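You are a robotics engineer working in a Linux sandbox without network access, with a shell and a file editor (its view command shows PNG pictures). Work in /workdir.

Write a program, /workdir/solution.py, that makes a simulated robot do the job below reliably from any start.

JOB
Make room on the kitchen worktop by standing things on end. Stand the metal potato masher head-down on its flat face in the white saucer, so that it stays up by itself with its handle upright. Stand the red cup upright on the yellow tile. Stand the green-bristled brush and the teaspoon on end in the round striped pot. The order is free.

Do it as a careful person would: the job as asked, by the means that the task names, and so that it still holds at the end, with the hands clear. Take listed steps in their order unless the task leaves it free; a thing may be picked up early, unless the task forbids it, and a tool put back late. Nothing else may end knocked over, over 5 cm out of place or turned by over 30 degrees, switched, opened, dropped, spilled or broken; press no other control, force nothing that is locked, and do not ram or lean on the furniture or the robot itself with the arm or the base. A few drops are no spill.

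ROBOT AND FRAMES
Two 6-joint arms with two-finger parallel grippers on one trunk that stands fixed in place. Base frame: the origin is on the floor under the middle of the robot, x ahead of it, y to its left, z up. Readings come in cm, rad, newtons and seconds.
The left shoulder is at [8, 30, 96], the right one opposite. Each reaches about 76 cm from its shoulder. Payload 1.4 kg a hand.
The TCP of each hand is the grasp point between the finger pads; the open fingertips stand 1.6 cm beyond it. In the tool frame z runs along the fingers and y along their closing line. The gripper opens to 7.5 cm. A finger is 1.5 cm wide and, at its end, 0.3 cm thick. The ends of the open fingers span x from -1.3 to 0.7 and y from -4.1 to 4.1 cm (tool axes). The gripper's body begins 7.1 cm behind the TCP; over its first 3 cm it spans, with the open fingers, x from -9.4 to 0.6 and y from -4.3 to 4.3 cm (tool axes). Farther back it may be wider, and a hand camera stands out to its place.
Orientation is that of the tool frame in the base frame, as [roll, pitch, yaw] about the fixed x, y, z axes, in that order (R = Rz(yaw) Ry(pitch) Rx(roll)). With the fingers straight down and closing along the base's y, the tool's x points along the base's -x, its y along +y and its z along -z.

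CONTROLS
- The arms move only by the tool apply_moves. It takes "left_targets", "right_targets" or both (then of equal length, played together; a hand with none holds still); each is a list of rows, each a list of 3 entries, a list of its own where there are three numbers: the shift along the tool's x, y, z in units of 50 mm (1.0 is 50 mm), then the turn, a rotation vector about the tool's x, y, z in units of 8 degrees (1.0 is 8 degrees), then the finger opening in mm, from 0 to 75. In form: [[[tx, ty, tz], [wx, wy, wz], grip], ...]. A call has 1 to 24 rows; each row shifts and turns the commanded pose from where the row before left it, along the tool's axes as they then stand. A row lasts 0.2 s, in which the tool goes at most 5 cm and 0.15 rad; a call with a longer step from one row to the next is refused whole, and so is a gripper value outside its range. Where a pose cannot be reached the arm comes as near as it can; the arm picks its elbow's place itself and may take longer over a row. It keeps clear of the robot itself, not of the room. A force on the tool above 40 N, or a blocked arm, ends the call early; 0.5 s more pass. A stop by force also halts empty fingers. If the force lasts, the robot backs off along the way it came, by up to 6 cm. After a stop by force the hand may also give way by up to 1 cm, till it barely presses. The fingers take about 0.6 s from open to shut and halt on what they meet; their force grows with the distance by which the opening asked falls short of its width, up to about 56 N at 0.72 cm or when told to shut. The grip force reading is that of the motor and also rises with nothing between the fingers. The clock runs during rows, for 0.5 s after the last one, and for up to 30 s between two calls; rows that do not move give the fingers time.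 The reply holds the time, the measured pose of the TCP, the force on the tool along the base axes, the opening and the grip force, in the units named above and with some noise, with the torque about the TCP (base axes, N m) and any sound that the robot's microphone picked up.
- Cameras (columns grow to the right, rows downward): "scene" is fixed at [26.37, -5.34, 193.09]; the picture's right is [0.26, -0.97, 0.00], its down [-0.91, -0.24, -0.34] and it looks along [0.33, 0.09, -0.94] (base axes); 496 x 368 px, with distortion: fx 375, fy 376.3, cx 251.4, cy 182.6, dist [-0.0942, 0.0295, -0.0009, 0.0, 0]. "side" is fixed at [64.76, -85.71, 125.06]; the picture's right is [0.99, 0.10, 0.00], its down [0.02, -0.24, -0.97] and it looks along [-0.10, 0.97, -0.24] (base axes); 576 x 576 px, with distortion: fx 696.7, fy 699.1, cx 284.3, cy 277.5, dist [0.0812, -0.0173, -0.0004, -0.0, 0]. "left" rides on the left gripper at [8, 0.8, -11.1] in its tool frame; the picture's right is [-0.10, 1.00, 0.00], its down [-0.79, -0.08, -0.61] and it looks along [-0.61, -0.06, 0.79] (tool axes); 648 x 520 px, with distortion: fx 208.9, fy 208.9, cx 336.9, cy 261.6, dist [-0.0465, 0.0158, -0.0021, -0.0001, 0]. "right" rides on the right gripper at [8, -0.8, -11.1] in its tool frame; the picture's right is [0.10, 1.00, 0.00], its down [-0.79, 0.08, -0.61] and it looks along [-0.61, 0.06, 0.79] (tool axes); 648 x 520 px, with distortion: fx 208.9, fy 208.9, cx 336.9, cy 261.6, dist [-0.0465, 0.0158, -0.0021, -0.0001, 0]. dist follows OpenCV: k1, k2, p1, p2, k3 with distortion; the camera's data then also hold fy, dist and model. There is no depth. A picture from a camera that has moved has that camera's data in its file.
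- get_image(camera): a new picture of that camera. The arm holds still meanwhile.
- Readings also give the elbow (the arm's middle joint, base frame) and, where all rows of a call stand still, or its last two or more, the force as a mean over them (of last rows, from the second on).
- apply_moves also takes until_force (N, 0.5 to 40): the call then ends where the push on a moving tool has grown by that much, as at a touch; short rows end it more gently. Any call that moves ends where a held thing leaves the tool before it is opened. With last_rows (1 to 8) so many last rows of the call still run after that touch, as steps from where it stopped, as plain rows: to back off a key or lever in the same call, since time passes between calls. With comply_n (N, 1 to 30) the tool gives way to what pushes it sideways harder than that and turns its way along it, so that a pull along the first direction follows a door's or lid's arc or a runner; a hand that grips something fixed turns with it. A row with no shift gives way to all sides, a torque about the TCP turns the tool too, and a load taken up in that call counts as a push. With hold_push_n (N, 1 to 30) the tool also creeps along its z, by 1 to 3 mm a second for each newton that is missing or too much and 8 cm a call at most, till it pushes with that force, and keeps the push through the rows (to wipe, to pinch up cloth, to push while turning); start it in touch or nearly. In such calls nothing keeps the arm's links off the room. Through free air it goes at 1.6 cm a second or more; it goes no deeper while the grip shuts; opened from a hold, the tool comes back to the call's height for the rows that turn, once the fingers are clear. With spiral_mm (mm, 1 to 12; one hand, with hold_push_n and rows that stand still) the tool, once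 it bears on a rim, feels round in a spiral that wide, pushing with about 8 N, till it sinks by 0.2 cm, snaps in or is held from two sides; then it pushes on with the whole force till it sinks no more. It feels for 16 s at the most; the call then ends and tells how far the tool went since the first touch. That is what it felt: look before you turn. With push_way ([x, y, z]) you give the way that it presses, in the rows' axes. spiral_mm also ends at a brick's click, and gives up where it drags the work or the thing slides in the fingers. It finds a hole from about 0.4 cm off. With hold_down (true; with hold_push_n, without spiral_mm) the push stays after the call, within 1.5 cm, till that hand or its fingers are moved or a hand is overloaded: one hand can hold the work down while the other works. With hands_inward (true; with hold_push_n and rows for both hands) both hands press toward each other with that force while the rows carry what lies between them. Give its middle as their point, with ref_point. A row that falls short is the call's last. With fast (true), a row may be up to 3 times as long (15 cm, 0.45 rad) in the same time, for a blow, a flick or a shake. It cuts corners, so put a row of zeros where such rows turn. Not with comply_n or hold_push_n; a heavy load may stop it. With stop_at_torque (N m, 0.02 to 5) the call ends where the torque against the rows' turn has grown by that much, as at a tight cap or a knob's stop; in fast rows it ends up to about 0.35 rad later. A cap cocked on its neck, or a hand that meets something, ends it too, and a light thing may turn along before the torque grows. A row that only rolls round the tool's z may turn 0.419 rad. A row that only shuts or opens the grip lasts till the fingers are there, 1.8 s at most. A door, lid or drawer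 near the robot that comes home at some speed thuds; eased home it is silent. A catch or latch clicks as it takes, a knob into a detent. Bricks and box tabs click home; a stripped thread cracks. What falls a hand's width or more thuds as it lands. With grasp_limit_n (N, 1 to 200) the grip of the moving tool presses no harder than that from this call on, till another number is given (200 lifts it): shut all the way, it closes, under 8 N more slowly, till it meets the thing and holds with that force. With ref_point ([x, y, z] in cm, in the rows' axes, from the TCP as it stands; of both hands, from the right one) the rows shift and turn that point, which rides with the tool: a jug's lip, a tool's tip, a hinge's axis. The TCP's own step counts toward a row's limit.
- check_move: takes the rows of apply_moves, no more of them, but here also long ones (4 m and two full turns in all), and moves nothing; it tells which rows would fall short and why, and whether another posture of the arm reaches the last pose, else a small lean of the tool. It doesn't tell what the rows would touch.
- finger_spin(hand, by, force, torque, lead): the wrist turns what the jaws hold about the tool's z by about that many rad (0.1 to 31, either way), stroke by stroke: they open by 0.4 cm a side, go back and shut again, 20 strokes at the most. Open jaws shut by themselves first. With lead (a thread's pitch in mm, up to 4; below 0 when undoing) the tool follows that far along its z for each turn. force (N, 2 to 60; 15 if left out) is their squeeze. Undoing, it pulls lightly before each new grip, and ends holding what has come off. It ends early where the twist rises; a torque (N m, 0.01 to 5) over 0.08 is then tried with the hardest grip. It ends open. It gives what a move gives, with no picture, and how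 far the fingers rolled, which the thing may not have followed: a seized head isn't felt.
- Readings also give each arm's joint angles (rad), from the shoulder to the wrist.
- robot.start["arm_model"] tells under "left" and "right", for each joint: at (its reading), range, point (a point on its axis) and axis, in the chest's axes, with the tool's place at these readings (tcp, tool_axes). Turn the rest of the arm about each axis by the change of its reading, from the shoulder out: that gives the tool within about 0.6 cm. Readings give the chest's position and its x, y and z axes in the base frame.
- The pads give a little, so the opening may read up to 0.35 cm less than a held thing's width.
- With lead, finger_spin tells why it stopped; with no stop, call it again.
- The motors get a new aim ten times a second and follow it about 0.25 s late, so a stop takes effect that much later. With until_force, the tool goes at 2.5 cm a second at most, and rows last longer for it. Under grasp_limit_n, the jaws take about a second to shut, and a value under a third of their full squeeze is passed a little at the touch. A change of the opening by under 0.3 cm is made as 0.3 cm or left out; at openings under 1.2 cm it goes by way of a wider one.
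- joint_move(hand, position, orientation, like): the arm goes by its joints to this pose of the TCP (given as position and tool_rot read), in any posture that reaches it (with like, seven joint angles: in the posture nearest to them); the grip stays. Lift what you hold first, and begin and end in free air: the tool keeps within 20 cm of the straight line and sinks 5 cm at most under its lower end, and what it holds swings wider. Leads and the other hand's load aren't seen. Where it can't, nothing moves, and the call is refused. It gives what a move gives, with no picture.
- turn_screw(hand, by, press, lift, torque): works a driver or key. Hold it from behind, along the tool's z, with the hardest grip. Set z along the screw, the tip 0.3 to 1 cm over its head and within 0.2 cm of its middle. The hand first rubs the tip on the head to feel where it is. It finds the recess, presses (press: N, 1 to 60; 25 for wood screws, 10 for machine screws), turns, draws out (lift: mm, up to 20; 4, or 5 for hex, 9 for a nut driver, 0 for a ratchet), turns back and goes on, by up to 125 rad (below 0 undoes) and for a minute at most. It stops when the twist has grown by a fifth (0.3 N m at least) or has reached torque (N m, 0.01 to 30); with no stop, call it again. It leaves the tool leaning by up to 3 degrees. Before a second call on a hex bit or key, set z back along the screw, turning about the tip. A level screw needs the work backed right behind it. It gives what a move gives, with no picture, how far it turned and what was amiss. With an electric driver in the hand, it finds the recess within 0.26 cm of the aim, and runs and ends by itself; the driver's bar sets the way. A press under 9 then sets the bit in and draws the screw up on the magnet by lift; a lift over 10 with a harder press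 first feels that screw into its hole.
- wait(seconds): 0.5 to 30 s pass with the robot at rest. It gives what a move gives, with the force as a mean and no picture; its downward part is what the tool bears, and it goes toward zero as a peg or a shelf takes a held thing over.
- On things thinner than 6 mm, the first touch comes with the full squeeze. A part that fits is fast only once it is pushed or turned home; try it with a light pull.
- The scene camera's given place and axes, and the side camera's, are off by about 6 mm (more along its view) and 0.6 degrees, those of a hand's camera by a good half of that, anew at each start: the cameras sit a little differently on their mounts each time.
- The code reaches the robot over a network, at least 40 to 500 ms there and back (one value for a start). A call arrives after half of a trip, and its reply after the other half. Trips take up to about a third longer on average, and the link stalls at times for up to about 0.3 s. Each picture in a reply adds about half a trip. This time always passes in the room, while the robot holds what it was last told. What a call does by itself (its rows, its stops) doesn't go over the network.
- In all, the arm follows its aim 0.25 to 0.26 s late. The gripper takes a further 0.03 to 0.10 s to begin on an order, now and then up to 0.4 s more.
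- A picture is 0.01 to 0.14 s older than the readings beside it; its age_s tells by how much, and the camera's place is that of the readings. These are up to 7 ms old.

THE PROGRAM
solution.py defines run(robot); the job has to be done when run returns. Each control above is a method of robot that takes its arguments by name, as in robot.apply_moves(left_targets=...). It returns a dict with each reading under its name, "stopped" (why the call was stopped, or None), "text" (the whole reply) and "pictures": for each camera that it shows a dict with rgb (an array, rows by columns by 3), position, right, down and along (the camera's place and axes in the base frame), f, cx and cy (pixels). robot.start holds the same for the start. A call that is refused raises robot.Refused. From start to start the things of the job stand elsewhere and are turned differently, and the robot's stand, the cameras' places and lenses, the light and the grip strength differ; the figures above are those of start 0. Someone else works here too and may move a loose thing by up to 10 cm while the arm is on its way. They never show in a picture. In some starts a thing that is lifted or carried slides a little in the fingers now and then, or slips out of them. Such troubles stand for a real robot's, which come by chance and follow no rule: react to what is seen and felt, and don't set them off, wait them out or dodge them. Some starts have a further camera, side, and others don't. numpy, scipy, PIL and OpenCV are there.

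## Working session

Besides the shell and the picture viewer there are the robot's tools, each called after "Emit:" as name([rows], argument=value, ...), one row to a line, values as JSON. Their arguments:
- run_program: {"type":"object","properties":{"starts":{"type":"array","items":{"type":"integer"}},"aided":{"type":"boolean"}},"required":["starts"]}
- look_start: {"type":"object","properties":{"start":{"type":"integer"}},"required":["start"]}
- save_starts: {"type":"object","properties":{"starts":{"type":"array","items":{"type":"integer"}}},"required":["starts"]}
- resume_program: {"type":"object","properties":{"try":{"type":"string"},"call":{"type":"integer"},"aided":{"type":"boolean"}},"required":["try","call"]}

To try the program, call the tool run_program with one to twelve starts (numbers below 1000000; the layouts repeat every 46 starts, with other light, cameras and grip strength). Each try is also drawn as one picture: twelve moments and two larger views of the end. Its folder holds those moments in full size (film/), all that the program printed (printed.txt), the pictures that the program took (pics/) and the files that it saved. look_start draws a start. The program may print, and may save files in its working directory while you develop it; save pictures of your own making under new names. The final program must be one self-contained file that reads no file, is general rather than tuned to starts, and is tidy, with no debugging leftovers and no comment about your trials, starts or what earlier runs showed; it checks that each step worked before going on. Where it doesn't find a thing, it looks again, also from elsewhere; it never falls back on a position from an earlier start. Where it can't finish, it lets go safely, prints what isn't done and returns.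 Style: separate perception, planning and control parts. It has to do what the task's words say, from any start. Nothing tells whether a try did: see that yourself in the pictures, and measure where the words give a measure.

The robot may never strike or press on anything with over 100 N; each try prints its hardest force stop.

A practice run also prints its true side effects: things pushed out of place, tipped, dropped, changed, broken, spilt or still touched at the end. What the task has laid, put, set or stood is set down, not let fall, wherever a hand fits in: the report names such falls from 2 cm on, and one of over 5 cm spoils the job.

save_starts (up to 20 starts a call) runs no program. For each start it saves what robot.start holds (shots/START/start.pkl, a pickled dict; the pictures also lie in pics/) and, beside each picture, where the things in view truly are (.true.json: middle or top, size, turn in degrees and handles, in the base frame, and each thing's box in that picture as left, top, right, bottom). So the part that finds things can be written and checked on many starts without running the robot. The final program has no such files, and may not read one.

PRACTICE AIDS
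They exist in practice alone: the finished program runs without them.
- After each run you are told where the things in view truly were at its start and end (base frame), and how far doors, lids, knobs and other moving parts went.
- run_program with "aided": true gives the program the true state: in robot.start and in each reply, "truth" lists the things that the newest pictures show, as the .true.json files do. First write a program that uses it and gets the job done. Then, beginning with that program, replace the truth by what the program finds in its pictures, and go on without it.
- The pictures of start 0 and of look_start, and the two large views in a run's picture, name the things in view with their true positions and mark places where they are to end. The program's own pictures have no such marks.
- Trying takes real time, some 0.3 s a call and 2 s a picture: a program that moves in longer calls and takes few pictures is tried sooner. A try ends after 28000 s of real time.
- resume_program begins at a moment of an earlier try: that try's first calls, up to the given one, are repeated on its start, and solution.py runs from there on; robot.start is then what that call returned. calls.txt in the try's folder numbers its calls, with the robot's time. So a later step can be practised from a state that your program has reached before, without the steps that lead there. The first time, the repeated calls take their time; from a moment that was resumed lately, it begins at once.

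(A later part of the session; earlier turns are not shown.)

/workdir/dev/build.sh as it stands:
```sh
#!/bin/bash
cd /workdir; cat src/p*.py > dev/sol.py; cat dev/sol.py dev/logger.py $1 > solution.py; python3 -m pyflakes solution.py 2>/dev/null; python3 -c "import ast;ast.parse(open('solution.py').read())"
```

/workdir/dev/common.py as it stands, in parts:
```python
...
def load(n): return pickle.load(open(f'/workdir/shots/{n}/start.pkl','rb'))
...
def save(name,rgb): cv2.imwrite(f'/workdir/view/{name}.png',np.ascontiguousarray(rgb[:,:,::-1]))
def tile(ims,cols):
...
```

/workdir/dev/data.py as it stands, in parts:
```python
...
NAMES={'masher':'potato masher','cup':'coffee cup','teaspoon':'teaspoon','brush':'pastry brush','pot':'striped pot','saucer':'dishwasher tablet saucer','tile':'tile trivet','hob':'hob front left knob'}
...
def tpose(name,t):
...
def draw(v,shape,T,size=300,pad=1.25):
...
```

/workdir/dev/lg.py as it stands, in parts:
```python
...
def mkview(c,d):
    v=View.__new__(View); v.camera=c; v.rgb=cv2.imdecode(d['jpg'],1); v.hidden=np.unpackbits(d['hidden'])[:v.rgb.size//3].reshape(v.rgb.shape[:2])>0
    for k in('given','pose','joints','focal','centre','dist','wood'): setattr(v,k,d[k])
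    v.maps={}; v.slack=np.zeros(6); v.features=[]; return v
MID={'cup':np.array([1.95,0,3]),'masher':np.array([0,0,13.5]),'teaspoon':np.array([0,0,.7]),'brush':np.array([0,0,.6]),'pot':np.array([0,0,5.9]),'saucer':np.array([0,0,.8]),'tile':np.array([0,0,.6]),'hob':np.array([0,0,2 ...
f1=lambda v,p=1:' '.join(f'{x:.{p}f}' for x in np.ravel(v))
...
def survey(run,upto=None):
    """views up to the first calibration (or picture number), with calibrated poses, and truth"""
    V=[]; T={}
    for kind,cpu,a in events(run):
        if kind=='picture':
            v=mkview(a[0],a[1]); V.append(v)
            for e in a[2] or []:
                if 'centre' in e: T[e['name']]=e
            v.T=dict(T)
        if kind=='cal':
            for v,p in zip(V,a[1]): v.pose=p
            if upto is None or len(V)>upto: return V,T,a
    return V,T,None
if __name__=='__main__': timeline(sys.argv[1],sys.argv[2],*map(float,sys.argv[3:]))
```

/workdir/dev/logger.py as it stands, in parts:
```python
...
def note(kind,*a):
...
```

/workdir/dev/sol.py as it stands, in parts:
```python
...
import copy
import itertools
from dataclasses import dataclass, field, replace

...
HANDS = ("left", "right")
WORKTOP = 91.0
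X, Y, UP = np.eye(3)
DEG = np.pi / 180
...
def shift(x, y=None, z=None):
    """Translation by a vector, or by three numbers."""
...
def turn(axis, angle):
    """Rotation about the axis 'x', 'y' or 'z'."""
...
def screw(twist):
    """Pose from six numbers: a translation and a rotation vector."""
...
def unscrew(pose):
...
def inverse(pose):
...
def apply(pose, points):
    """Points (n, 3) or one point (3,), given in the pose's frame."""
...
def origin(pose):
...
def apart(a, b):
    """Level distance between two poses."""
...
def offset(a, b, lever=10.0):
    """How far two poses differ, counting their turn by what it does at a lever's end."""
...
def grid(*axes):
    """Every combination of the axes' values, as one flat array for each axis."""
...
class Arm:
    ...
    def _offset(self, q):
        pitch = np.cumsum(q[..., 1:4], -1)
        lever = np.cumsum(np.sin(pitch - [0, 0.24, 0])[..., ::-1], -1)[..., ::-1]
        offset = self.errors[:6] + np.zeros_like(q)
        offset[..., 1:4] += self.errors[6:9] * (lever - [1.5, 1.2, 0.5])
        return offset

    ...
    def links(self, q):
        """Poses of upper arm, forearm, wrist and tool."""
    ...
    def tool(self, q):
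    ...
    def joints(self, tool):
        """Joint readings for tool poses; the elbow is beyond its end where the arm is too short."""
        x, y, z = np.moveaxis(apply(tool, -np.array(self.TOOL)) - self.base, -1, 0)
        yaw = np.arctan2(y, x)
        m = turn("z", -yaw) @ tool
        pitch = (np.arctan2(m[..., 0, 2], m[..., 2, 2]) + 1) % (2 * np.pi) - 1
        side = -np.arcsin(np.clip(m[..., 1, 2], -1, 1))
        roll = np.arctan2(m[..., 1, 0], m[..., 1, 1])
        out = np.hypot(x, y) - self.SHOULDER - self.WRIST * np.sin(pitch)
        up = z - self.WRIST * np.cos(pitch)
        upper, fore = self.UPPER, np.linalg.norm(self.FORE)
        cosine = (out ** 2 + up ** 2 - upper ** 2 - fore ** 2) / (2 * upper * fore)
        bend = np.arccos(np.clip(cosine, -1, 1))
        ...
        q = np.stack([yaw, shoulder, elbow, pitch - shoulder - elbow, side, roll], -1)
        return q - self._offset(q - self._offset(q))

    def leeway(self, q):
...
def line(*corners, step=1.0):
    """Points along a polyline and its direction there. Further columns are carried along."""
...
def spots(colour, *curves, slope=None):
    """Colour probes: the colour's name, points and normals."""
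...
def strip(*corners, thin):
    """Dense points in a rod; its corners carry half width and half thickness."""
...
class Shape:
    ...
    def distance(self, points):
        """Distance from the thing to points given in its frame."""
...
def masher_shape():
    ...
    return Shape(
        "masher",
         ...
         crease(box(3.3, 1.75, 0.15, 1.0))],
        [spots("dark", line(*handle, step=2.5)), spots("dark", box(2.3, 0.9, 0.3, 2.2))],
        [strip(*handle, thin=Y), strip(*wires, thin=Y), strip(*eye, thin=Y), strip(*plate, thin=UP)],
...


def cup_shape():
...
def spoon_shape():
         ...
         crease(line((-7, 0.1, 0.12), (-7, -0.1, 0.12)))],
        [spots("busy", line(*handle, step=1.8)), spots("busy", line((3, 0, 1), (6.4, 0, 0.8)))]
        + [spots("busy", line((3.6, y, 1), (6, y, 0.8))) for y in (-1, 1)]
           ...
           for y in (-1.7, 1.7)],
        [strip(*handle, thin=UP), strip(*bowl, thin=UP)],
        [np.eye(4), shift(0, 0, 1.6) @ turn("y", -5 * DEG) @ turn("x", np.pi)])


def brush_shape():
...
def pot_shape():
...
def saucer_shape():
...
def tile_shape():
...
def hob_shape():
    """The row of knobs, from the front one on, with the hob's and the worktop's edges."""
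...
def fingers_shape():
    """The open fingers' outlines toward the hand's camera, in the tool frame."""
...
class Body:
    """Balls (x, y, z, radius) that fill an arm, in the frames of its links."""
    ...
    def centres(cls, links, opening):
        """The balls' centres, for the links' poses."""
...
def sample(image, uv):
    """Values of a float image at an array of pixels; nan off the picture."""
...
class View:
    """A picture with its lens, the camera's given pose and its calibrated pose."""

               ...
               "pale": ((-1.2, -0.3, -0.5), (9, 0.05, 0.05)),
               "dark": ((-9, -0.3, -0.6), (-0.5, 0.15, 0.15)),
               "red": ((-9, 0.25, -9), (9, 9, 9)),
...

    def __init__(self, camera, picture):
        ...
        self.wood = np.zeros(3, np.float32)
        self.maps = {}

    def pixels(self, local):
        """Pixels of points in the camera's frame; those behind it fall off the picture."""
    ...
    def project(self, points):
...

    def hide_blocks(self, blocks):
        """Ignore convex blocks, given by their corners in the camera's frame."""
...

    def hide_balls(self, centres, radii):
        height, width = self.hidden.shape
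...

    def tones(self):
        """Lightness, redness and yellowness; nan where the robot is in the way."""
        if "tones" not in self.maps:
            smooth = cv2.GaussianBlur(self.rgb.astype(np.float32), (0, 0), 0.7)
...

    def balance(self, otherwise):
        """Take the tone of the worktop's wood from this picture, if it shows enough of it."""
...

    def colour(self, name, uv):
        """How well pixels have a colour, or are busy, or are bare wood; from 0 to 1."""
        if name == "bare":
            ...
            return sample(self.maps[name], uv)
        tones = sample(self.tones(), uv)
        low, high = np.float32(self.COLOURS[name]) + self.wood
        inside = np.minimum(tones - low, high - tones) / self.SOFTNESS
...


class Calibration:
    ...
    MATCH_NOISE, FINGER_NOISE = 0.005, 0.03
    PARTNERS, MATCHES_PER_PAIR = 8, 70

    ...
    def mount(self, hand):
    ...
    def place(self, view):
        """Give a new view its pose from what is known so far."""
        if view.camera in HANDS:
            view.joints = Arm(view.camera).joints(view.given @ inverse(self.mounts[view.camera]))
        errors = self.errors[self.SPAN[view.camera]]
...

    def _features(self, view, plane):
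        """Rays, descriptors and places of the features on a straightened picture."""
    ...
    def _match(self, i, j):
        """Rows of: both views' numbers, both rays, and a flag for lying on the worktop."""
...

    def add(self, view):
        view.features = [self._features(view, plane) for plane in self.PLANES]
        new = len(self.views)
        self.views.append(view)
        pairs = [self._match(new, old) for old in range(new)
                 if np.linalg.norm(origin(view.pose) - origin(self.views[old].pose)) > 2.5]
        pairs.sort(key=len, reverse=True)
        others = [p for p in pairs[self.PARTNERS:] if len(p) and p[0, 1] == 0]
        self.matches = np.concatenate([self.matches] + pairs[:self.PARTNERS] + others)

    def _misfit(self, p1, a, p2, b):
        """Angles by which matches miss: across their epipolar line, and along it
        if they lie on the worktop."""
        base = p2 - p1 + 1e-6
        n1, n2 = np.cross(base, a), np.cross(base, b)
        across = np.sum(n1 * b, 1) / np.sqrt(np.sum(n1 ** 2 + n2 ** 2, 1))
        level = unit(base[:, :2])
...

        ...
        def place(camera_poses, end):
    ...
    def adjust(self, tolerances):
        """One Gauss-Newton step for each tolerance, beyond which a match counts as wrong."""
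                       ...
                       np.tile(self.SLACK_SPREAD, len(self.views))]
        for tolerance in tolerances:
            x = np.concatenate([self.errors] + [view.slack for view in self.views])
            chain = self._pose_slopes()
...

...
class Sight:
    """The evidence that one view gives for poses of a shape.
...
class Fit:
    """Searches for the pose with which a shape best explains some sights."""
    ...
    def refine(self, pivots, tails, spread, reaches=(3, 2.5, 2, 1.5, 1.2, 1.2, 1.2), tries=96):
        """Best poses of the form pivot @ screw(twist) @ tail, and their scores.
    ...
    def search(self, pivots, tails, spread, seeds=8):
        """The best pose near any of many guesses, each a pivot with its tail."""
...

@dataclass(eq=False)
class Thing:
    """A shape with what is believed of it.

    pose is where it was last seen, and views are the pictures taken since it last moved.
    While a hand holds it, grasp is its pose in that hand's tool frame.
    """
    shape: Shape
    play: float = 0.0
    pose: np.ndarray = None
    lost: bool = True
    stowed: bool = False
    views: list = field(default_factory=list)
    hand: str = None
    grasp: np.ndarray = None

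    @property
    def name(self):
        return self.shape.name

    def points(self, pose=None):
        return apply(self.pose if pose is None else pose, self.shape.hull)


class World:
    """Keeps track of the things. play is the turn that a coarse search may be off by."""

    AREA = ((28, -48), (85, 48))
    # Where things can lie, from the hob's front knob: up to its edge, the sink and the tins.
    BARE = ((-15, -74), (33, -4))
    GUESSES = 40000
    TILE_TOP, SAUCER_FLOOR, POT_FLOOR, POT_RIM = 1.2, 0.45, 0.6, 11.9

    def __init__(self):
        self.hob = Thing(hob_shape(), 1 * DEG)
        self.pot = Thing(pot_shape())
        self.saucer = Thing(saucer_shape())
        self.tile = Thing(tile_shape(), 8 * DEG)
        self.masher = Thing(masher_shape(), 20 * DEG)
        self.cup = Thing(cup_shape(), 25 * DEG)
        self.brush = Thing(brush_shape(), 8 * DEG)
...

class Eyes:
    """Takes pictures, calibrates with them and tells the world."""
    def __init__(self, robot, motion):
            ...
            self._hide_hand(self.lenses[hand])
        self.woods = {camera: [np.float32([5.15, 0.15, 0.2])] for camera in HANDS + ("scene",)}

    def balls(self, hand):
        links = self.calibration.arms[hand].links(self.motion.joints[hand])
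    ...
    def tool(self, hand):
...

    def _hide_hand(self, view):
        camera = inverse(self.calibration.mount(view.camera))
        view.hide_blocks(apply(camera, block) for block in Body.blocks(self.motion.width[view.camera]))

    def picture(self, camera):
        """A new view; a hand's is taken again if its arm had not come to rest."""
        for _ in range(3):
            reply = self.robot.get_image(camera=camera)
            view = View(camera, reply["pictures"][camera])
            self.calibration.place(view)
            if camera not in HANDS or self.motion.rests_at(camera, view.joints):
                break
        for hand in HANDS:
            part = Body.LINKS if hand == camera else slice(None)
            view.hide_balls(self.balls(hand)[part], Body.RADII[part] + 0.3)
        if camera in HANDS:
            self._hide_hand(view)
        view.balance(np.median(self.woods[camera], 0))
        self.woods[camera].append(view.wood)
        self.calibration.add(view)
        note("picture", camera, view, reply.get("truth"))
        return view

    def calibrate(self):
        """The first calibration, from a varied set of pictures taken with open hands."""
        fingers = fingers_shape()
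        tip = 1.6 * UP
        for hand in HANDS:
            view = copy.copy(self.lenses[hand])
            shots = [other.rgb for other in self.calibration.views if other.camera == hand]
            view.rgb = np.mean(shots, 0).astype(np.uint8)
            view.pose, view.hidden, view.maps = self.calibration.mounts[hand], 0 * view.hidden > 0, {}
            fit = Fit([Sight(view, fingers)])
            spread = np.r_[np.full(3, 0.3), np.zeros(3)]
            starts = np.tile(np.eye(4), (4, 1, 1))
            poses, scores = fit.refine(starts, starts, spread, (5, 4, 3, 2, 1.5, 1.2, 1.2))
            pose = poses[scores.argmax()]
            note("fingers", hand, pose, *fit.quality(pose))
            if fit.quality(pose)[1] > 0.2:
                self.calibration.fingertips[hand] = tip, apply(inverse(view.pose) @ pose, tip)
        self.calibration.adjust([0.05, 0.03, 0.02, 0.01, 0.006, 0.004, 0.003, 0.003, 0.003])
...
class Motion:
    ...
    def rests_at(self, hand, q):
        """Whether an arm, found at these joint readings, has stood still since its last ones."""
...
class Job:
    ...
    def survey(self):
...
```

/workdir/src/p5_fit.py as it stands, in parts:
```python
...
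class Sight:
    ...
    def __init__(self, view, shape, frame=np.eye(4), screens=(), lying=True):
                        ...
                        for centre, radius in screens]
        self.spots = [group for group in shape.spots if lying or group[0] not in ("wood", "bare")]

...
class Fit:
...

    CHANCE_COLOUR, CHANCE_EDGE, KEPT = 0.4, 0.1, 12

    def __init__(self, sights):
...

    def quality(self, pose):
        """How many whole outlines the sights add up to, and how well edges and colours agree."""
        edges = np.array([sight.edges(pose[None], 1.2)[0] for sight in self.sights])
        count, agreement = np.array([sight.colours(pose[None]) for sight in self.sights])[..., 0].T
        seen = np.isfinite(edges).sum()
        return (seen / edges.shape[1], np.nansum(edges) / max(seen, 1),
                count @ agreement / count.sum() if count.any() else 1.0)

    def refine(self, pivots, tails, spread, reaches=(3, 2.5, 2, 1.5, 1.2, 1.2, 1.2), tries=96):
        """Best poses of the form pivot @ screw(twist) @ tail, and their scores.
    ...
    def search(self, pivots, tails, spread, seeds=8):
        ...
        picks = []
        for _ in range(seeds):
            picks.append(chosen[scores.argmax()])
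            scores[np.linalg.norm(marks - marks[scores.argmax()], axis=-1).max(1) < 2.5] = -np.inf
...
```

View /workdir/view/z.png

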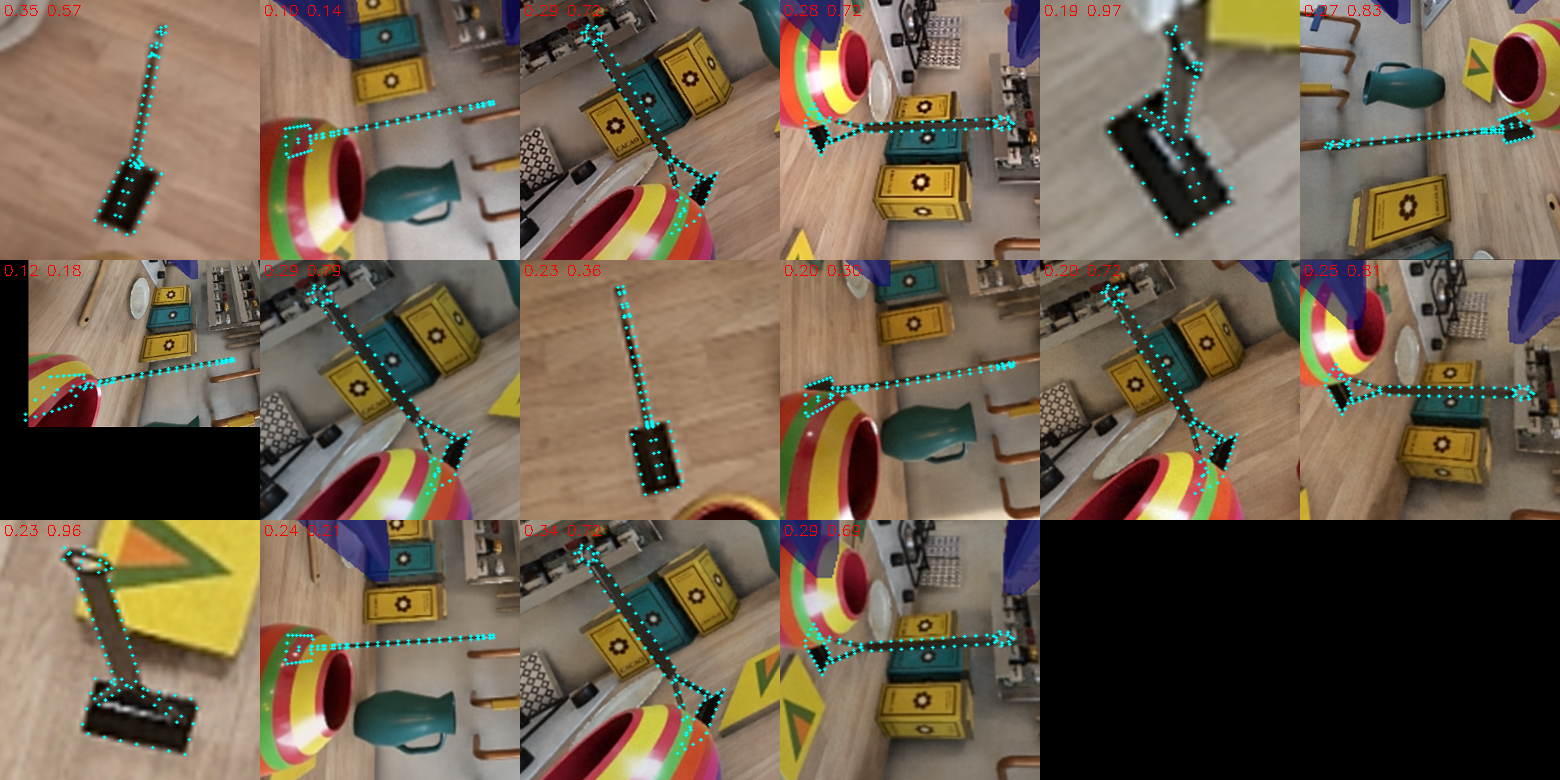

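```bash
cd /workdir; cp -r src /tmp/src_008; python3 - <<'E'
import re
def sub(f,a,b,n=1):
    s=open(f).read(); assert s.count(a)>=1,(f,a); open(f,'w').write(s.replace(a,b) if n==0 else s.replace(a,b,n))
def between(f,a,b,new):
    s=open(f).read(); i=s.index(a); j=s.index(b,i) if b else len(s); open(f,'w').write(s[:i]+new+s[j:])
open('dev/ed.py','w').write('''def sub(f,a,b,n=1):
    f='/workdir/src/'+[x for x in __import__('os').listdir('/workdir/src') if x.startswith(f)][0]
    s=open(f).read(); assert s.count(a)>=1,(f,a); assert n==0 or s.count(a)==1,('many',f,a); open(f,'w').write(s.replace(a,b))
def between(f,a,b,new):
    f='/workdir/src/'+[x for x in __import__('os').listdir('/workdir/src') if x.startswith(f)][0]
    s=open(f).read(); i=s.index(a); j=s.index(b,i) if b else len(s); open(f,'w').write(s[:i]+new+s[j:])
''')
E
cd dev; python3 - <<'E'
from ed import *
between('p1','        m = turn("z", -yaw) @ tool','        out = np.hypot','''        cos, sin = np.cos(yaw)[..., None], np.sin(yaw)[..., None]
        ahead = cos * tool[..., 0, :3] + sin * tool[..., 1, :3]
        aside = cos * tool[..., 1, :3] - sin * tool[..., 0, :3]
        pitch = (np.arctan2(ahead[..., 2], tool[..., 2, 2]) + 1) % (2 * np.pi) - 1
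        side = -np.arcsin(np.clip(aside[..., 2], -1, 1))
        roll = np.arctan2(aside[..., 0], aside[..., 1])
''')
sub('p1','''        return q - self._offset(q - self._offset(q))
''','''        return q - self._offset(q - self.errors[:6])
''')
sub('p1','''        pitch = np.cumsum(q[..., 1:4], -1)
        lever = np.cumsum(np.sin(pitch - [0, 0.24, 0])[..., ::-1], -1)[..., ::-1]
''','''        chain = np.triu(np.ones((3, 3)))
        lever = np.sin(q[..., 1:4] @ chain - [0, 0.24, 0]) @ chain.T
''')
between('p2','''        [spots("busy", line(*handle''','        [strip(*handle, thin=UP), strip(*bowl','        [],\n')
sub('p2','[spots("dark", line(*handle, step=2.5)),','[spots("steel", line(*handle, step=2.5)),')
sub('p3','''"dark": ((-9, -0.3, -0.6), (-0.5, 0.15, 0.15)),''','''"steel": ((-9, -0.25, -0.4), (-0.2, 0.13, 0.25)),
               "dark": ((-9, -0.3, -0.6), (-0.5, 0.2, 0.3)),''')
between('p3','        """How well pixels have a colour, or','        tones = sample(self.tones(), uv)\n        low','        """How well pixels have a colour, from 0 to 1."""\n')
between('p3','        if "tones" not in self.maps:','    def balance','''        if self.cache is None:
            smooth = cv2.GaussianBlur(self.rgb.astype(np.float32), (0, 0), 0.7)
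            mix = np.array([(1 / 3, 1 / 3, 1 / 3), (1, -1, 0), (0.5, 0.5, -1)], np.float32)
            self.cache = cv2.transform(cv2.log(smooth + 20), mix)
            self.cache[self.hidden] = np.nan
        return self.cache

''')
sub('p3','self.maps = {}','self.cache = None')
between('p3','    def hide_blocks','    def hide_balls','''    def shadow(self, blocks):
        """The pixels that convex blocks cover, given their corners in the camera's frame."""
        mask = np.zeros(self.hidden.shape, np.uint8)
        for corners in blocks:
            outline = cv2.convexHull(np.rint(self.pixels(corners)).astype(np.int32))
            cv2.fillConvexPoly(mask, outline, 1)
        return cv2.dilate(mask, np.ones((5, 5), np.uint8)) > 0

''')
sub('p5','if lying or group[0] not in ("wood", "bare")]','if lying or group[0] != "wood"]')
sub('p5','''    CHANCE_COLOUR, CHANCE_EDGE, KEPT = 0.4, 0.1, 12
''','''    CHANCE_COLOUR, CHANCE_EDGE, NO_COLOUR, KEPT = 0.4, 0.1, 0.6, 12
''')
between('p5','    def quality','    def refine','''    def quality(self, pose):
        """How many whole outlines the sights add up to, and how well they support a pose."""
        edges = np.array([sight.edges(pose[None], 1.2)[0] for sight in self.sights])
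        count, agreement = np.array([sight.colours(pose[None]) for sight in self.sights])[..., 0].T
        seen = np.isfinite(edges).sum()
        colours = count @ agreement / count.sum() if count.any() else self.NO_COLOUR
        return seen / edges.shape[1], colours * np.nansum(edges) / max(seen, 1)

''')
sub('p5','''        for _ in range(seeds):
            picks''','''        while len(picks) < seeds and np.isfinite(scores).any():
            picks''')
open('/workdir/src/p5_fit.py','a').write('''class Mosaic:
    """A view from above, merged from pictures, of what stands out from the wood around it.

    It finds a flat, shiny thing, which has no colour of its own.
    """

    CELL, REACH, HEIGHT = 0.25, 36, 0.8

    def __init__(self, views, low, high, blocks):
        x, y = np.meshgrid(*map(np.arange, low, high, [self.CELL] * 2), indexing="ij")
        self.places = np.stack([x, y, np.full(x.shape, WORKTOP + self.HEIGHT)], -1)
        total, weights = 0, 0.2
        for view in views:
            uv = view.project(self.places)
            flat = cv2.remap(view.rgb, uv, None, cv2.INTER_LINEAR, borderMode=cv2.BORDER_REPLICATE)
            odd = np.linalg.norm(np.log((flat + 20.0) / (cv2.medianBlur(flat, 25) + 20.0)), axis=2)
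            ahead = [apply(inverse(view.pose), block) for block in blocks]
            covered = view.hidden | view.shadow(block for block in ahead if block[:, 2].min() > 1)
            rays = origin(view.pose) - self.places
            sharpness = view.focal[0] * rays[..., 2] / np.sum(rays ** 2, -1)
            weight = cv2.remap(np.uint8(~covered), uv, None, cv2.INTER_NEAREST)
            weight = weight * np.minimum(sharpness / 3, 1) ** 2
            total, weights = total + weight * np.clip(odd / 0.3 - 0.3, 0, 1), weights + weight
        self.image = np.float32(total / weights)

    def _template(self, shape):
        """Weights that count for the shape's outline from above, and against a band around it."""
        steps = np.arange(-self.REACH, self.REACH + 1) * self.CELL
        points = np.stack(grid(steps, steps, np.arange(0.2, 1.2, 0.3)), 1)
        gaps = shape.distance(points).reshape(len(steps), len(steps), -1).min(-1)
        inside, band = gaps < 0.1, (gaps > 0.7) & (gaps < 1.8)
        return np.float32(inside / inside.sum() - 1.5 * band / band.sum())

    def matches(self, shape, count):
        """The level poses at which a shape fits best, and how well, up to 1."""
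        template = self._template(shape)
        angles = np.arange(0, 360, 6.0)
        scores = np.array([cv2.filter2D(self.image, -1, cv2.warpAffine(
            template, cv2.getRotationMatrix2D((self.REACH, self.REACH), angle, 1), template.shape),
            borderType=cv2.BORDER_CONSTANT) for angle in angles])
        best = scores.max(0)
        peaks = np.argwhere(best == ndimage.maximum_filter(best, 9))
        rows, columns = peaks[np.argsort(-best[tuple(peaks.T)])[:count]].T
        headings = angles[scores[:, rows, columns].argmax(0)] * DEG
        return (shift(self.places[rows, columns] - self.HEIGHT * UP) @ turn("z", headings),
                best[rows, columns])


''')
E
cd ..; tail -c 3400 src/p5_fit.py | head -20
```

```text
        """The best pose near any of many guesses, each a pivot with its tail."""
        poses = pivots @ tails
        chosen = np.argsort(-self.score(poses))[:1500]
        scores = self.score(poses[chosen], 3)
        marks = apply(poses[chosen], self.sights[0].shape.edges[::12, 0])
        picks = []
        while len(picks) < seeds and np.isfinite(scores).any():
            picks.append(chosen[scores.argmax()])
            scores[np.linalg.norm(marks - marks[scores.argmax()], axis=-1).max(1) < 2.5] = -np.inf
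        poses, scores = self.refine(pivots[picks], tails[picks], spread, (3, 2.5, 2, 1.5), 48)
        tail = tails[picks][scores.argmax(), None]
        return self.refine(poses[scores.argmax()] @ inverse(tail), tail, spread / 3)[0][0]


class Mosaic:
    """A view from above, merged from pictures, of what stands out from the wood around it.

    It finds a flat, shiny thing, which has no colour of its own.
    """
```

```bash
cd /workdir/dev; python3 - <<'E'
from ed import *
between('p6','@dataclass(eq=False)','class Eyes','''@dataclass(eq=False)
class Thing:
    """A shape with what is believed of it.

    play is the turn that a coarse search may be off by. pose is where it was last seen, with
    what support, and views are pictures taken since it last moved. While a hand holds it,
    grasp is its pose in that hand's tool frame.
    """
    shape: Shape
    play: float = 0.0
    pose: np.ndarray = None
    support: float = 0.0
    lost: bool = True
    stowed: bool = False
    views: list = field(default_factory=list)
    hand: str = None
    grasp: np.ndarray = None

    @property
    def name(self):
        return self.shape.name

    def points(self, pose=None):
        return apply(self.pose if pose is None else pose, self.shape.hull)

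    def moved(self, pose):
        """How far any part of it is from where it would be at a pose."""
        return np.linalg.norm(self.points(pose) - self.points(), axis=1).max()

    def nearest_rest(self):
        return self.shape.rests[np.argmax(self.shape.rests[:, 2, :3] @ self.pose[2, :3])]


class World:
    """Keeps track of the things."""

    AREA = ((28, -48), (85, 48))
    # Where things can lie, from the hob's front knob: up to its edge, the sink and the tins.
    BARE = ((-14.5, -71), (33, -4.8))
    TILE_TOP, SAUCER_FLOOR, POT_FLOOR, POT_RIM = 1.2, 0.45, 0.6, 11.9
    GUESSES, NEARBY = 40000, 13
    FOUND, LOST = 0.12, 0.08

    def __init__(self):
        self.hob = Thing(hob_shape(), 1 * DEG)
        self.pot = Thing(pot_shape())
        self.saucer = Thing(saucer_shape())
        self.tile = Thing(tile_shape(), 8 * DEG)
        self.masher = Thing(masher_shape(), 20 * DEG)
        self.cup = Thing(cup_shape(), 25 * DEG)
        self.brush = Thing(brush_shape(), 8 * DEG)
        self.spoon = Thing(spoon_shape(), 4 * DEG)
        self.loose = [self.pot, self.saucer, self.tile, self.masher, self.cup, self.brush, self.spoon]
        self.random = np.random.default_rng(0)

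    def standing(self):
        return [thing for thing in self.loose if thing.pose is not None and not thing.hand]

    def bare(self):
        """Two corners of the free part of the worktop."""
        return np.array(self.BARE) + self.hob.pose[:2, 3]

    def screens(self, *seen):
        """Balls that stand for the bulky things, other than those that are to be seen."""
        return [(apply(thing.pose, thing.shape.middle * UP), radius)
                for thing, radius in ((self.pot, 6.3), (self.cup, 3.7))
                if not (thing.lost or thing in seen)]

    def _fit(self, thing, views):
        return Fit([Sight(view, thing.shape, screens=self.screens(thing)) for view in views])

    def _telling(self, thing, views, pose, count):
        """The views that show most of a thing, sharpest first."""
        def worth(view):
            shown = self._fit(thing, [view]).quality(pose)[0]
            return shown * view.focal[0] / np.linalg.norm(origin(view.pose) - origin(pose))

        rated = sorted(((worth(view), view) for view in views), key=lambda pair: -pair[0])
        return [view for value, view in rated[:count] if value > 1]

    def _settled(self, thing, views):
        """The believed pose, moved a little along the worktop to fit the views."""
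        pivot = shift(origin(thing.pose))
        spread = np.array([0.2, 0.2, 0, 0, 0, thing.play / 4])
        return self._fit(thing, views).refine(pivot[None], (inverse(pivot) @ thing.pose)[None],
                                              spread, (2, 1.5, 1.2, 1.2, 1.2), 48)[0][0]

    def _height(self, places):
        """Height of what a cup or a masher would stand on at some places."""
        height = np.full(len(places), WORKTOP)
        for base, radius, top in ((self.tile, 5, self.TILE_TOP), (self.saucer, 3, self.SAUCER_FLOOR)):
            if base.pose is not None:
                height += top * (np.linalg.norm(places - base.pose[:2, 3], axis=1) < radius)
        return height

    def _guesses(self, thing, views, radius):
        """Pivots and resting poses for a thing, within a radius of where it was."""
        low, high = self.AREA if self.hob.lost else self.bare()
        rests = thing.shape.rests if thing.pose is not None else thing.shape.rests[:1]
        if thing is self.spoon:
            blocks = [other.points() for other in self.standing() if not (other.lost or other is thing)]
            pivots, scores = Mosaic(views, low, high, blocks).matches(thing.shape, 30)
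            scores *= True if thing.pose is None else apart(pivots, thing.pose) < radius
            note("mosaic", pivots[:3], scores[:3])
            pivots = np.repeat(pivots[scores > max(0.3, 0.85 * scores.max())], len(rests), 0)
        else:
            places = self.random.uniform(low, high, (self.GUESSES * len(rests), 2))
            if thing.pose is not None:
                places = places[np.linalg.norm(places - thing.pose[:2, 3], axis=1) < radius]
            places = places[:self.GUESSES]
            heights = self._height(places) if thing in (self.cup, self.masher) else WORKTOP
            headings = (thing.play > 2 * DEG) * self.random.uniform(-np.pi, np.pi, len(places))
            pivots = shift(*places.T, heights) @ turn("z", headings)
        return pivots, rests[np.arange(len(pivots)) % len(rests)]

    def _search(self, thing, views, radius):
        """The likeliest pose of a thing, and its support."""
        pivots, tails = self._guesses(thing, views, radius)
        if not len(pivots):
            return None, 0
        spread = np.array([0.7, 0.7, 0, 0, 0, thing.play])
        pose = self._fit(thing, views).search(pivots, tails, spread)
        views = self._telling(thing, views, pose, 5)
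        seen, support = self._fit(thing, views).quality(pose) if views else (0, 0)
        note("search", thing.name, pose, seen, support)
        return pose, support * (seen > 0.5)

    def _find(self, thing, fresh):
        """Search for a lost thing, the farther afield the longer it has been missed."""
        thing.views = thing.views[-10:] + fresh
        pose, support = self._search(thing, thing.views, self.NEARBY + 3 * len(thing.views))
        if support > self.FOUND:
            thing.pose, thing.support, thing.lost = pose, support, False
            thing.views = self._telling(thing, thing.views, pose, 5)

    def _follow(self, thing, fresh, closely):
        """Check that a thing is still where it was or near by, and refine that."""
        views = self._telling(thing, fresh, thing.pose, 3)
        if not views:
            return
        fit = self._fit(thing, views)
        seen, support = fit.quality(thing.pose)
        if seen < 0.3 or support > self.LOST and not closely:
            return
        pose = self._settled(thing, views)
        support = fit.quality(pose)[1]
        note("follow", thing.name, pose, seen, support)
        if support < max(self.LOST, 0.6 * thing.support * closely):
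            elsewhere, rival = self._search(thing, fresh, self.NEARBY)
            if rival > max(self.FOUND, 1.5 * support):
                pose, support = elsewhere, rival
        if support < self.LOST:
            thing.lost, thing.views = True, list(fresh)
            return
        if thing.moved(pose) > 1:
            thing.pose, thing.views = pose, []
        thing.views = self._telling(thing, thing.views + fresh, thing.pose, 5) or views
        thing.pose = self._settled(thing, thing.views)

    def update(self, fresh, wanted):
        """Follow the wanted things closely, and make sure of the others."""
        if self.hob.lost:
            self._find(self.hob, fresh)
        for thing in self.loose:
            if thing.hand or thing.stowed:
                continue
            if not thing.lost:
                self._follow(thing, fresh, thing in wanted)
            elif thing in wanted or thing in (self.pot, self.masher):
                self._find(thing, fresh)
            else:
                thing.views = thing.views[-10:] + fresh

    def above_rim(self, points):
        """Whether points are not hidden in the pot."""
        aside = np.linalg.norm(points[:, :2] - self.pot.pose[:2, 3], axis=1)
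        return (aside > 6) | (points[:, 2] > WORKTOP + self.POT_RIM + 0.5)

    def set_down(self, thing, base):
        """Note that a thing has been let go of, on a base or on the bare worktop."""
        thing.hand, thing.views, thing.stowed = None, [], base is self.pot
        if not thing.stowed:
            rest = thing.nearest_rest()
            level = thing.pose @ inverse(rest)
            height = self._height(level[None, :2, 3])[0] if base else WORKTOP
            heading = np.arctan2(level[1, 0], level[0, 0])
            thing.pose = shift(*level[:2, 3], height) @ turn("z", heading) @ rest

    def drop(self, thing):
        """Note that a thing has left the hand by mishap."""
        self.set_down(thing, None)
        thing.lost = True

    def in_place(self, thing):
        """Whether a thing has been seen to stand where the job wants it."""
        if thing.lost or thing.hand:
            return False
        if thing in (self.spoon, self.brush):
            return thing.stowed
        base, reach = (self.saucer, 1.2) if thing is self.masher else (self.tile, 2.5)
        return bool(not base.lost and thing.pose[2, 2] > 0.99 and apart(thing.pose, base.pose) < reach)

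    def follow_grasp(self, thing, views, tool):
        """Measure how a held thing sits in the hand. It may have slid or turned between the pads."""
        fit = Fit([Sight(view, thing.shape, tool, self.screens(thing), False) for view in views])
        spread = np.r_[0.25, 0.15, 0.25, np.array([1, 2, 1]) * DEG]
        kept, score = fit.refine(np.eye(4)[None], thing.grasp[None], spread)
        slides = screw(self.random.normal(size=(6000, 6)) * [2.5, 0, 2.5, 0, 15 * DEG, 0])
        pinched = thing.shape.distance(origin(inverse(slides @ thing.grasp))) < 0.8
        slides = slides[pinched][:800]
        slid = fit.search(slides, np.tile(thing.grasp, (len(slides), 1, 1)), spread, seeds=4)
        grasp = slid if fit.score(slid, 1.2) > 1.15 * max(score[0], 0) + 2 else kept[0]
        seen, support = fit.quality(grasp)
        note("grasp", thing.name, tool @ grasp, seen, support, unscrew(grasp @ inverse(thing.grasp)),
             tool @ thing.grasp, tool @ kept[0], tool @ slid, score[0], fit.score(slid, 1.2))
        if seen > 0.3 and support > self.LOST:
            thing.grasp = grasp


''')
between('p6','    def _hide_hand',None,'''    def _hide_hand(self, view):
        camera = inverse(self.calibration.mount(view.camera))
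        blocks = Body.blocks(self.motion.width[view.camera])
        view.hidden |= view.shadow(apply(camera, block) for block in blocks)

    def picture(self, camera):
        """A new view; a hand's is taken again if its arm had not come to rest."""
        for _ in range(3):
            reply = self.robot.get_image(camera=camera)
            view = View(camera, reply["pictures"][camera])
            self.calibration.place(view)
            if camera not in HANDS or self.motion.rests_at(camera, view.joints):
                break
        for hand in HANDS:
            part = Body.LINKS if hand == camera else slice(None)
            view.hide_balls(self.balls(hand)[part], Body.RADII[part] + 0.3)
        if camera in HANDS:
            self._hide_hand(view)
        view.balance(np.median(self.woods[camera], 0))
        self.woods[camera].append(view.wood)
        self.calibration.add(view)
        self.recent.append(view)
        note("picture", camera, view, reply.get("truth"))
        return view

    def _measure_fingertips(self, hand):
        """Tell the calibration where a hand's camera sees the open fingers."""
        view = copy.copy(self.lenses[hand])
        shots = [other.rgb for other in self.calibration.views if other.camera == hand]
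        view.rgb = np.mean(shots, 0).astype(np.uint8)
        view.pose, view.hidden = self.calibration.mounts[hand], np.zeros_like(view.hidden)
        fit = Fit([Sight(view, fingers_shape())])
        starts = np.tile(np.eye(4), (4, 1, 1))
        poses, scores = fit.refine(starts, starts, np.r_[np.full(3, 0.3), np.zeros(3)],
                                   (5, 4, 3, 2, 1.5, 1.2, 1.2))
        pose, tip = poses[scores.argmax()], 1.6 * UP
        note("fingers", hand, pose, *fit.quality(pose))
        if fit.quality(pose)[1] > World.FOUND:
            self.calibration.fingertips[hand] = tip, apply(inverse(view.pose) @ pose, tip)

    def calibrate(self):
        """The first calibration and search, from varied pictures taken with open hands."""
        for hand in HANDS:
            self._measure_fingertips(hand)
        self.calibration.adjust([0.05, 0.03, 0.02, 0.01, 0.006, 0.004, 0.003, 0.003])
        self.world.update(list(self.recent), self.world.loose)

    def look(self, cameras, *wanted):
        """Take pictures and bring the world up to date."""
        while self.recent:
            self.recent.pop().cache = None
        known = len(self.calibration.views)
        fresh = [self.picture(camera) for camera in cameras]
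        if len(self.calibration.views) > known:
            self.calibration.adjust([0.006, 0.003])
            for view in fresh:
                self.calibration.place(view)
        for thing in self.world.loose:
            if thing.hand:
                thing.pose = self.tool(thing.hand) @ thing.grasp
        self.world.update(fresh, wanted)
        self.recent += [view for thing in self.world.loose for view in thing.views]
        return fresh


''')
sub('p6','''for camera in HANDS + ("scene",)}
''','''for camera in HANDS + ("scene",)}
        self.recent = []
''')
between('p4','    def add(self, view):','    def _misfit','''    def add(self, view):
        """Match a view with the first ones, unless one like it is already there."""
        if any(old.camera == view.camera and offset(old.pose, view.pose, 20) < 7 for old in self.views):
            return
        view.features = [self._features(view, plane) for plane in self.PLANES]
        new = len(self.views)
        self.views.append(view)
        olds = sorted({*range(min(new, self.FIRST)), *range(max(new - 2, 0), new)})
        pairs = [self._match(new, old) for old in olds
                 if np.linalg.norm(origin(view.pose) - origin(self.views[old].pose)) > 2.5]
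        pairs.sort(key=len, reverse=True)
        count = self.PARTNERS[new > self.FIRST]
        with_scene = [pair for pair in pairs[count:] if len(pair) and pair[0, 1] == 0]
        self.matches = np.concatenate([self.matches] + pairs[:count] + with_scene)

''')
sub('p4','PARTNERS, MATCHES_PER_PAIR = 8, 70','FIRST, PARTNERS, MATCHES_PER_PAIR = 13, (8, 4), 70')
sub('p4','"""Give a new view its pose','"""Give a view its pose')
sub('p4','''        if view.camera in HANDS:
            view.joints = Arm''','''        if view.camera in HANDS and view.joints is None:
            view.joints = Arm''')
sub('p4','''        for tolerance in tolerances:
''','''        for tolerance in tolerances if len(self.matches) else ():
''')
sub('p0','import itertools\n','import itertools\n')
E
cd ..; python3 - <<'E'
import re
for f in ('p3_views','p4_calib','p5_fit','p6_world','p7_plan','p8_control','p9_job','p1_geometry','p2_shapes','p0_header'):
    f=f'src/{f}.py'; s=open(f).read().rstrip('\n')+'\n\n\n'; open(f,'w').write(s)
E
sed -i 's/v.maps={}/v.cache=None/g' dev/lg.py dev/data.py; dev/build.sh
cat > dev/sv.py <<'E'
"""replay of the survey's search on logs: errors and support per thing"""
from lg import *
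import sol
cv2.setNumThreads(1); L=[]
sol.note=lambda *a:L.append(a)
for run in sys.argv[1:]:
    if run[:3] in('005','006'):
        C=pickle.load(open(f'../runs/{run}/cal.pkl','rb')); V=[]; T={}
        for v in C.views[:14]:
            v.cache=None; v.hidden[:]=False
            if v.camera in HANDS:
                v.hidden|=v.shadow([apply(inverse(C.mount(v.camera)),b) for b in Body.blocks(7.5)]); v.hide_balls(Body.centres(C.arms[v.camera].links(v.joints),7.5)[Body.LINKS],Body.RADII[Body.LINKS])
            v.balance(np.array([5.15,.15,.2],np.float32)); V.append(v); T.update({t['name']:t for t in v.truth or []})
    else: V,T,_=survey(run)
    W=World(); L.clear(); t=time.process_time(); W.update(V,W.loose); o=f'{run} {time.process_time()-t:.0f}s'
    for th in [W.hob]+W.loose:
        e=T.get(NAMES[th.name])
        o+=f' | {th.name[:4]} '+('LOST' if th.lost else '?' if not e else f"{np.linalg.norm((apply(th.pose,MID[th.name])-e['centre'])[:2]):.1f} {th.support:.2f}"+(f" y{(np.arctan2(th.pose[1,0],th.pose[0,0])/DEG-e['yaw']+90)%180-90:.0f}" if th.name in('cup','masher','teaspoon') else ''))
    print(o,[f1(a[2],2) for a in L if a[0]=='mosaic'],flush=True)
E
cd dev; export OMP_NUM_THREADS=1 OPENBLAS_NUM_THREADS=1; head -8 cal1.py; (python3 sv.py 008_start3 008_start5 008_start12 008_start18 > /tmp/a.txt 2>&1 & python3 sv.py 006_start9 006_start10 005_start7 005_start13 005_start3 >/tmp/b.txt 2>&1; wait); cat /tmp/a.txt /tmp/b.txt
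```

```text
from common import *; from sol import *; import sys,time
np.set_printoptions(precision=2,suppress=True,linewidth=200)
def readpose(r,h):
    T=shift(r[h+'_position']); T[:3,:3]=Rotation.from_euler('xyz',r[h+'_tool_rot']).as_matrix(); return T
def gripmask():
    m=np.zeros((520,648),np.uint8)
    cv2.fillPoly(m,[np.array([(270,225),(295,225),(295,330),(385,330),(385,222),(410,222),(535,340),(490,420),(450,520),(240,520),(200,400),(160,345)])],1)
    return m>0
008_start3 41s | hob 0.5 0.44 | pot 0.2 0.38 | sauc 0.3 0.36 | tile 0.1 0.46 | mash 0.2 0.35 y0 | cup 0.3 0.31 y-4 | brus 0.4 0.38 | teas 0.2 0.15 y0 ['0.71 0.45 0.43']
008_start5 40s | hob 0.4 0.46 | pot 0.2 0.37 | sauc 0.4 0.36 | tile 0.1 0.44 | mash 0.1 0.34 y1 | cup 0.3 0.33 y0 | brus 0.2 0.36 | teas 0.4 0.17 y-0 ['0.63 0.40 0.38']
008_start12 39s | hob 0.2 0.44 | pot 0.2 0.37 | sauc 0.3 0.38 | tile 0.3 0.48 | mash 0.2 0.35 y-0 | cup 0.3 0.34 y1 | brus 0.5 0.31 | teas 0.1 0.16 y1 ['0.66 0.41 0.41']
008_start18 33s | hob 0.5 0.43 | pot 0.2 0.32 | sauc 0.3 0.37 | tile 0.1 0.51 | mash 0.0 0.34 y-1 | cup 3.9 0.20 y15 | brus 0.5 0.31 | teas 0.3 0.17 y-0 ['0.62 0.39 0.39']
006_start9 46s | hob 0.4 0.45 | pot 0.2 0.30 | sauc 0.2 0.40 | tile 0.3 0.54 | mash 0.2 0.38 y-0 | cup 0.3 0.33 y-1 | brus 0.3 0.31 | teas 0.1 0.18 y1 ['0.60 0.40 0.39']
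006_start10 42s | hob 0.3 0.39 | pot 0.1 0.24 | sauc 0.2 0.39 | tile 0.0 0.51 | mash 0.2 0.35 y-0 | cup 0.1 0.33 y-4 | brus 0.4 0.33 | teas 0.1 0.15 y-1 ['0.62 0.50 0.44']
005_start7 38s | hob 0.3 0.51 | pot 0.1 0.41 | sauc 0.1 0.38 | tile 0.3 0.52 | mash 0.1 0.36 y0 | cup 0.0 0.41 y-1 | brus 0.3 0.33 | teas 0.4 0.16 y-0 ['0.43 0.42 0.40']
005_start13 36s | hob 0.2 0.44 | pot 0.1 0.45 | sauc 0.2 0.32 | tile 0.1 0.55 | mash 0.1 0.36 y0 | cup 0.1 0.27 y-0 | brus 0.4 0.35 | teas 0.1 0.20 y-1 ['0.68 0.43 0.41']
005_start3 37s | hob 0.1 0.47 | pot 0.1 0.42 | sauc 0.1 0.34 | tile 0.1 0.39 | mash 0.1 0.38 y-1 | cup 5.8 0.32 y-9 | brus 0.2 0.35 | teas 0.3 0.16 y-0 ['0.73 0.43 0.43']
```

```bash
cd /workdir/dev; export OMP_NUM_THREADS=1 OPENBLAS_NUM_THREADS=1; python3 - <<'E'
s=open('sv.py').read()
i=s.index('for run in sys.argv'); j=s.index('    W=World()')
body=s[i:j].replace('for run in sys.argv[1:]:','def getsurvey(run):')+'    return V,T\n'
open('sv.py','w').write(s[:i]+body+"for run in sys.argv[1:] if __name__=='__main__' else []:\n    V,T=getsurvey(run)\n"+s[j:])
E
cat > t.py <<'E'
from sv import *
ims=[]
for run in('005_start7','006_start10','008_start18'):
    V,T=getsurvey(run); hob=np.array(T[NAMES['hob']]['centre'][:2]); lo,hi=np.array(World.BARE)+hob
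    M=Mosaic(V,lo,hi,[apply(tpose(k,T[NAMES[k]]),SH[k].hull) for k in NAMES if k not in('hob','teaspoon')]); P,s=M.matches(SH['teaspoon'],3)
    im=np.repeat(np.uint8(M.image[...,None]*255),3,2).copy()
    for p in P: cv2.circle(im,tuple(np.int32((p[:2,3]-lo)*4)[::-1].tolist()),3,(255,0,0),-1)
    ims.append(cv2.resize(im[::-1,::-1],None,fx=1.9,fy=1.9))
P=tpose('cup',T[NAMES['cup']]); W=World(); c=[]
for v in W._telling(W.cup,V,P,6): c.append(draw(v,SH['cup'],P,250)); print(Fit([Sight(v,SH['cup'])]).quality(P))
save('z',tile([tile(ims,3),tile(c,6)],1)[:620])
E
python3 t.py
```

```text
(np.float64(0.8125), np.float64(0.27373651302062646))
(np.float64(0.8125), np.float64(0.3493697211282018))
(np.float64(0.8), np.float64(0.07129675787204733))
(np.float64(0.8625), np.float64(0.18971899935281553))
(np.float64(0.6875), np.float64(0.06933914166046612))
(np.float64(0.8), np.float64(0.08201803033462651))
```

View /workdir/view/z.png

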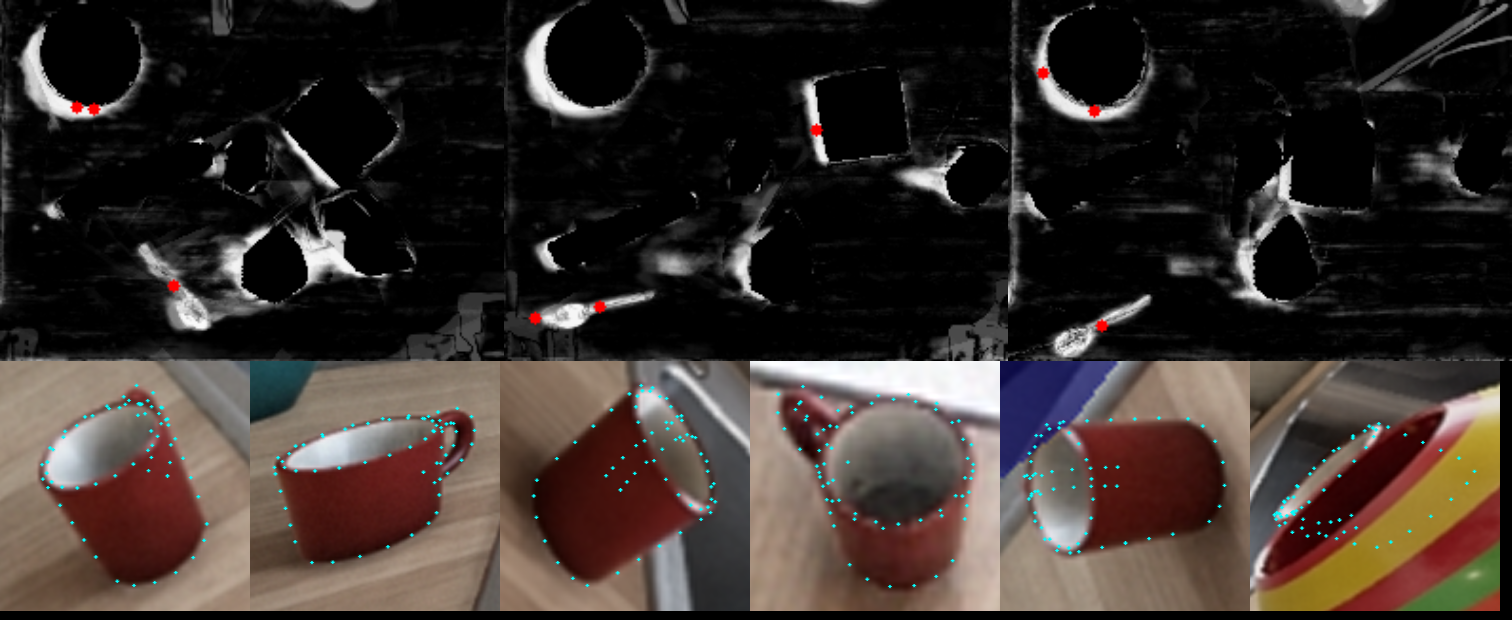

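```bash
cd /workdir/dev; export OMP_NUM_THREADS=1 OPENBLAS_NUM_THREADS=1; cat > t.py <<'E'
from sv import *
for run in('008_start18','008_start3','008_start5','008_start12','006_start10'):
    V,T=getsurvey(run); P=tpose('cup',T[NAMES['cup']]); W=World(); W.pot.pose=tpose('pot',T[NAMES['pot']]); W.pot.lost=False
    ps=P@turn('z',np.arange(0,360,30)*DEG); f=W._fit(W.cup,V); c=f.score(ps); print(run,'col',f1(c-c[0],0),'edge',f1((e:=f.score(ps,1.5)-c)-e[0],0))
    for name,pts,n in SH['cup'].spots[2:]:
        print('   ',np.nanpercentile(np.concatenate([sample(v.tones(),v.project(apply(P,pts)))-v.wood for v in W._telling(W.cup,V,P,5)]),[5,50,95],axis=0).T.round(2).tolist())
E
python3 t.py
```

```text
008_start18 col 0 -25 -29 -31 -24 -5 7 12 -12 -18 -16 -22 edge 0 -11 -10 -7 -15 -7 -12 -16 -6 -6 -13 -6
    [[-0.83, -0.13, 0.45], [-0.15, -0.09, -0.03], [-0.23, -0.14, -0.04]]
008_start3 col 0 -47 -53 -60 -54 -58 -52 -30 -18 -29 -37 -38 edge 0 -31 -34 -43 -31 -33 -41 -31 -37 -42 -34 -29
    [[-0.65, -0.17, 0.35], [-0.16, -0.1, -0.03], [-0.23, -0.15, -0.09]]
008_start5 col 0 -36 -29 -44 -44 -49 -45 -57 -55 -52 -36 -22 edge 0 -25 -21 -26 -23 -26 -28 -31 -34 -27 -28 -22
    [[-0.93, -0.24, 0.2], [-0.16, -0.11, -0.08], [-0.23, -0.13, -0.09]]
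008_start12 col 0 -14 -21 -45 -48 -62 -66 -66 -60 -60 -60 -57 edge 0 -32 -37 -39 -34 -32 -33 -42 -35 -41 -38 -30
    [[-0.74, -0.14, 0.26], [-0.17, -0.1, -0.06], [-0.26, -0.13, -0.08]]
006_start10 col 0 -43 -46 -48 -47 -47 -32 -23 -13 -20 -27 -26 edge 0 -34 -42 -40 -34 -26 -21 -29 -33 -34 -33 -25
    [[-1.02, -0.29, 0.24], [-0.12, -0.06, -0.02], [-0.18, -0.09, -0.03]]
```

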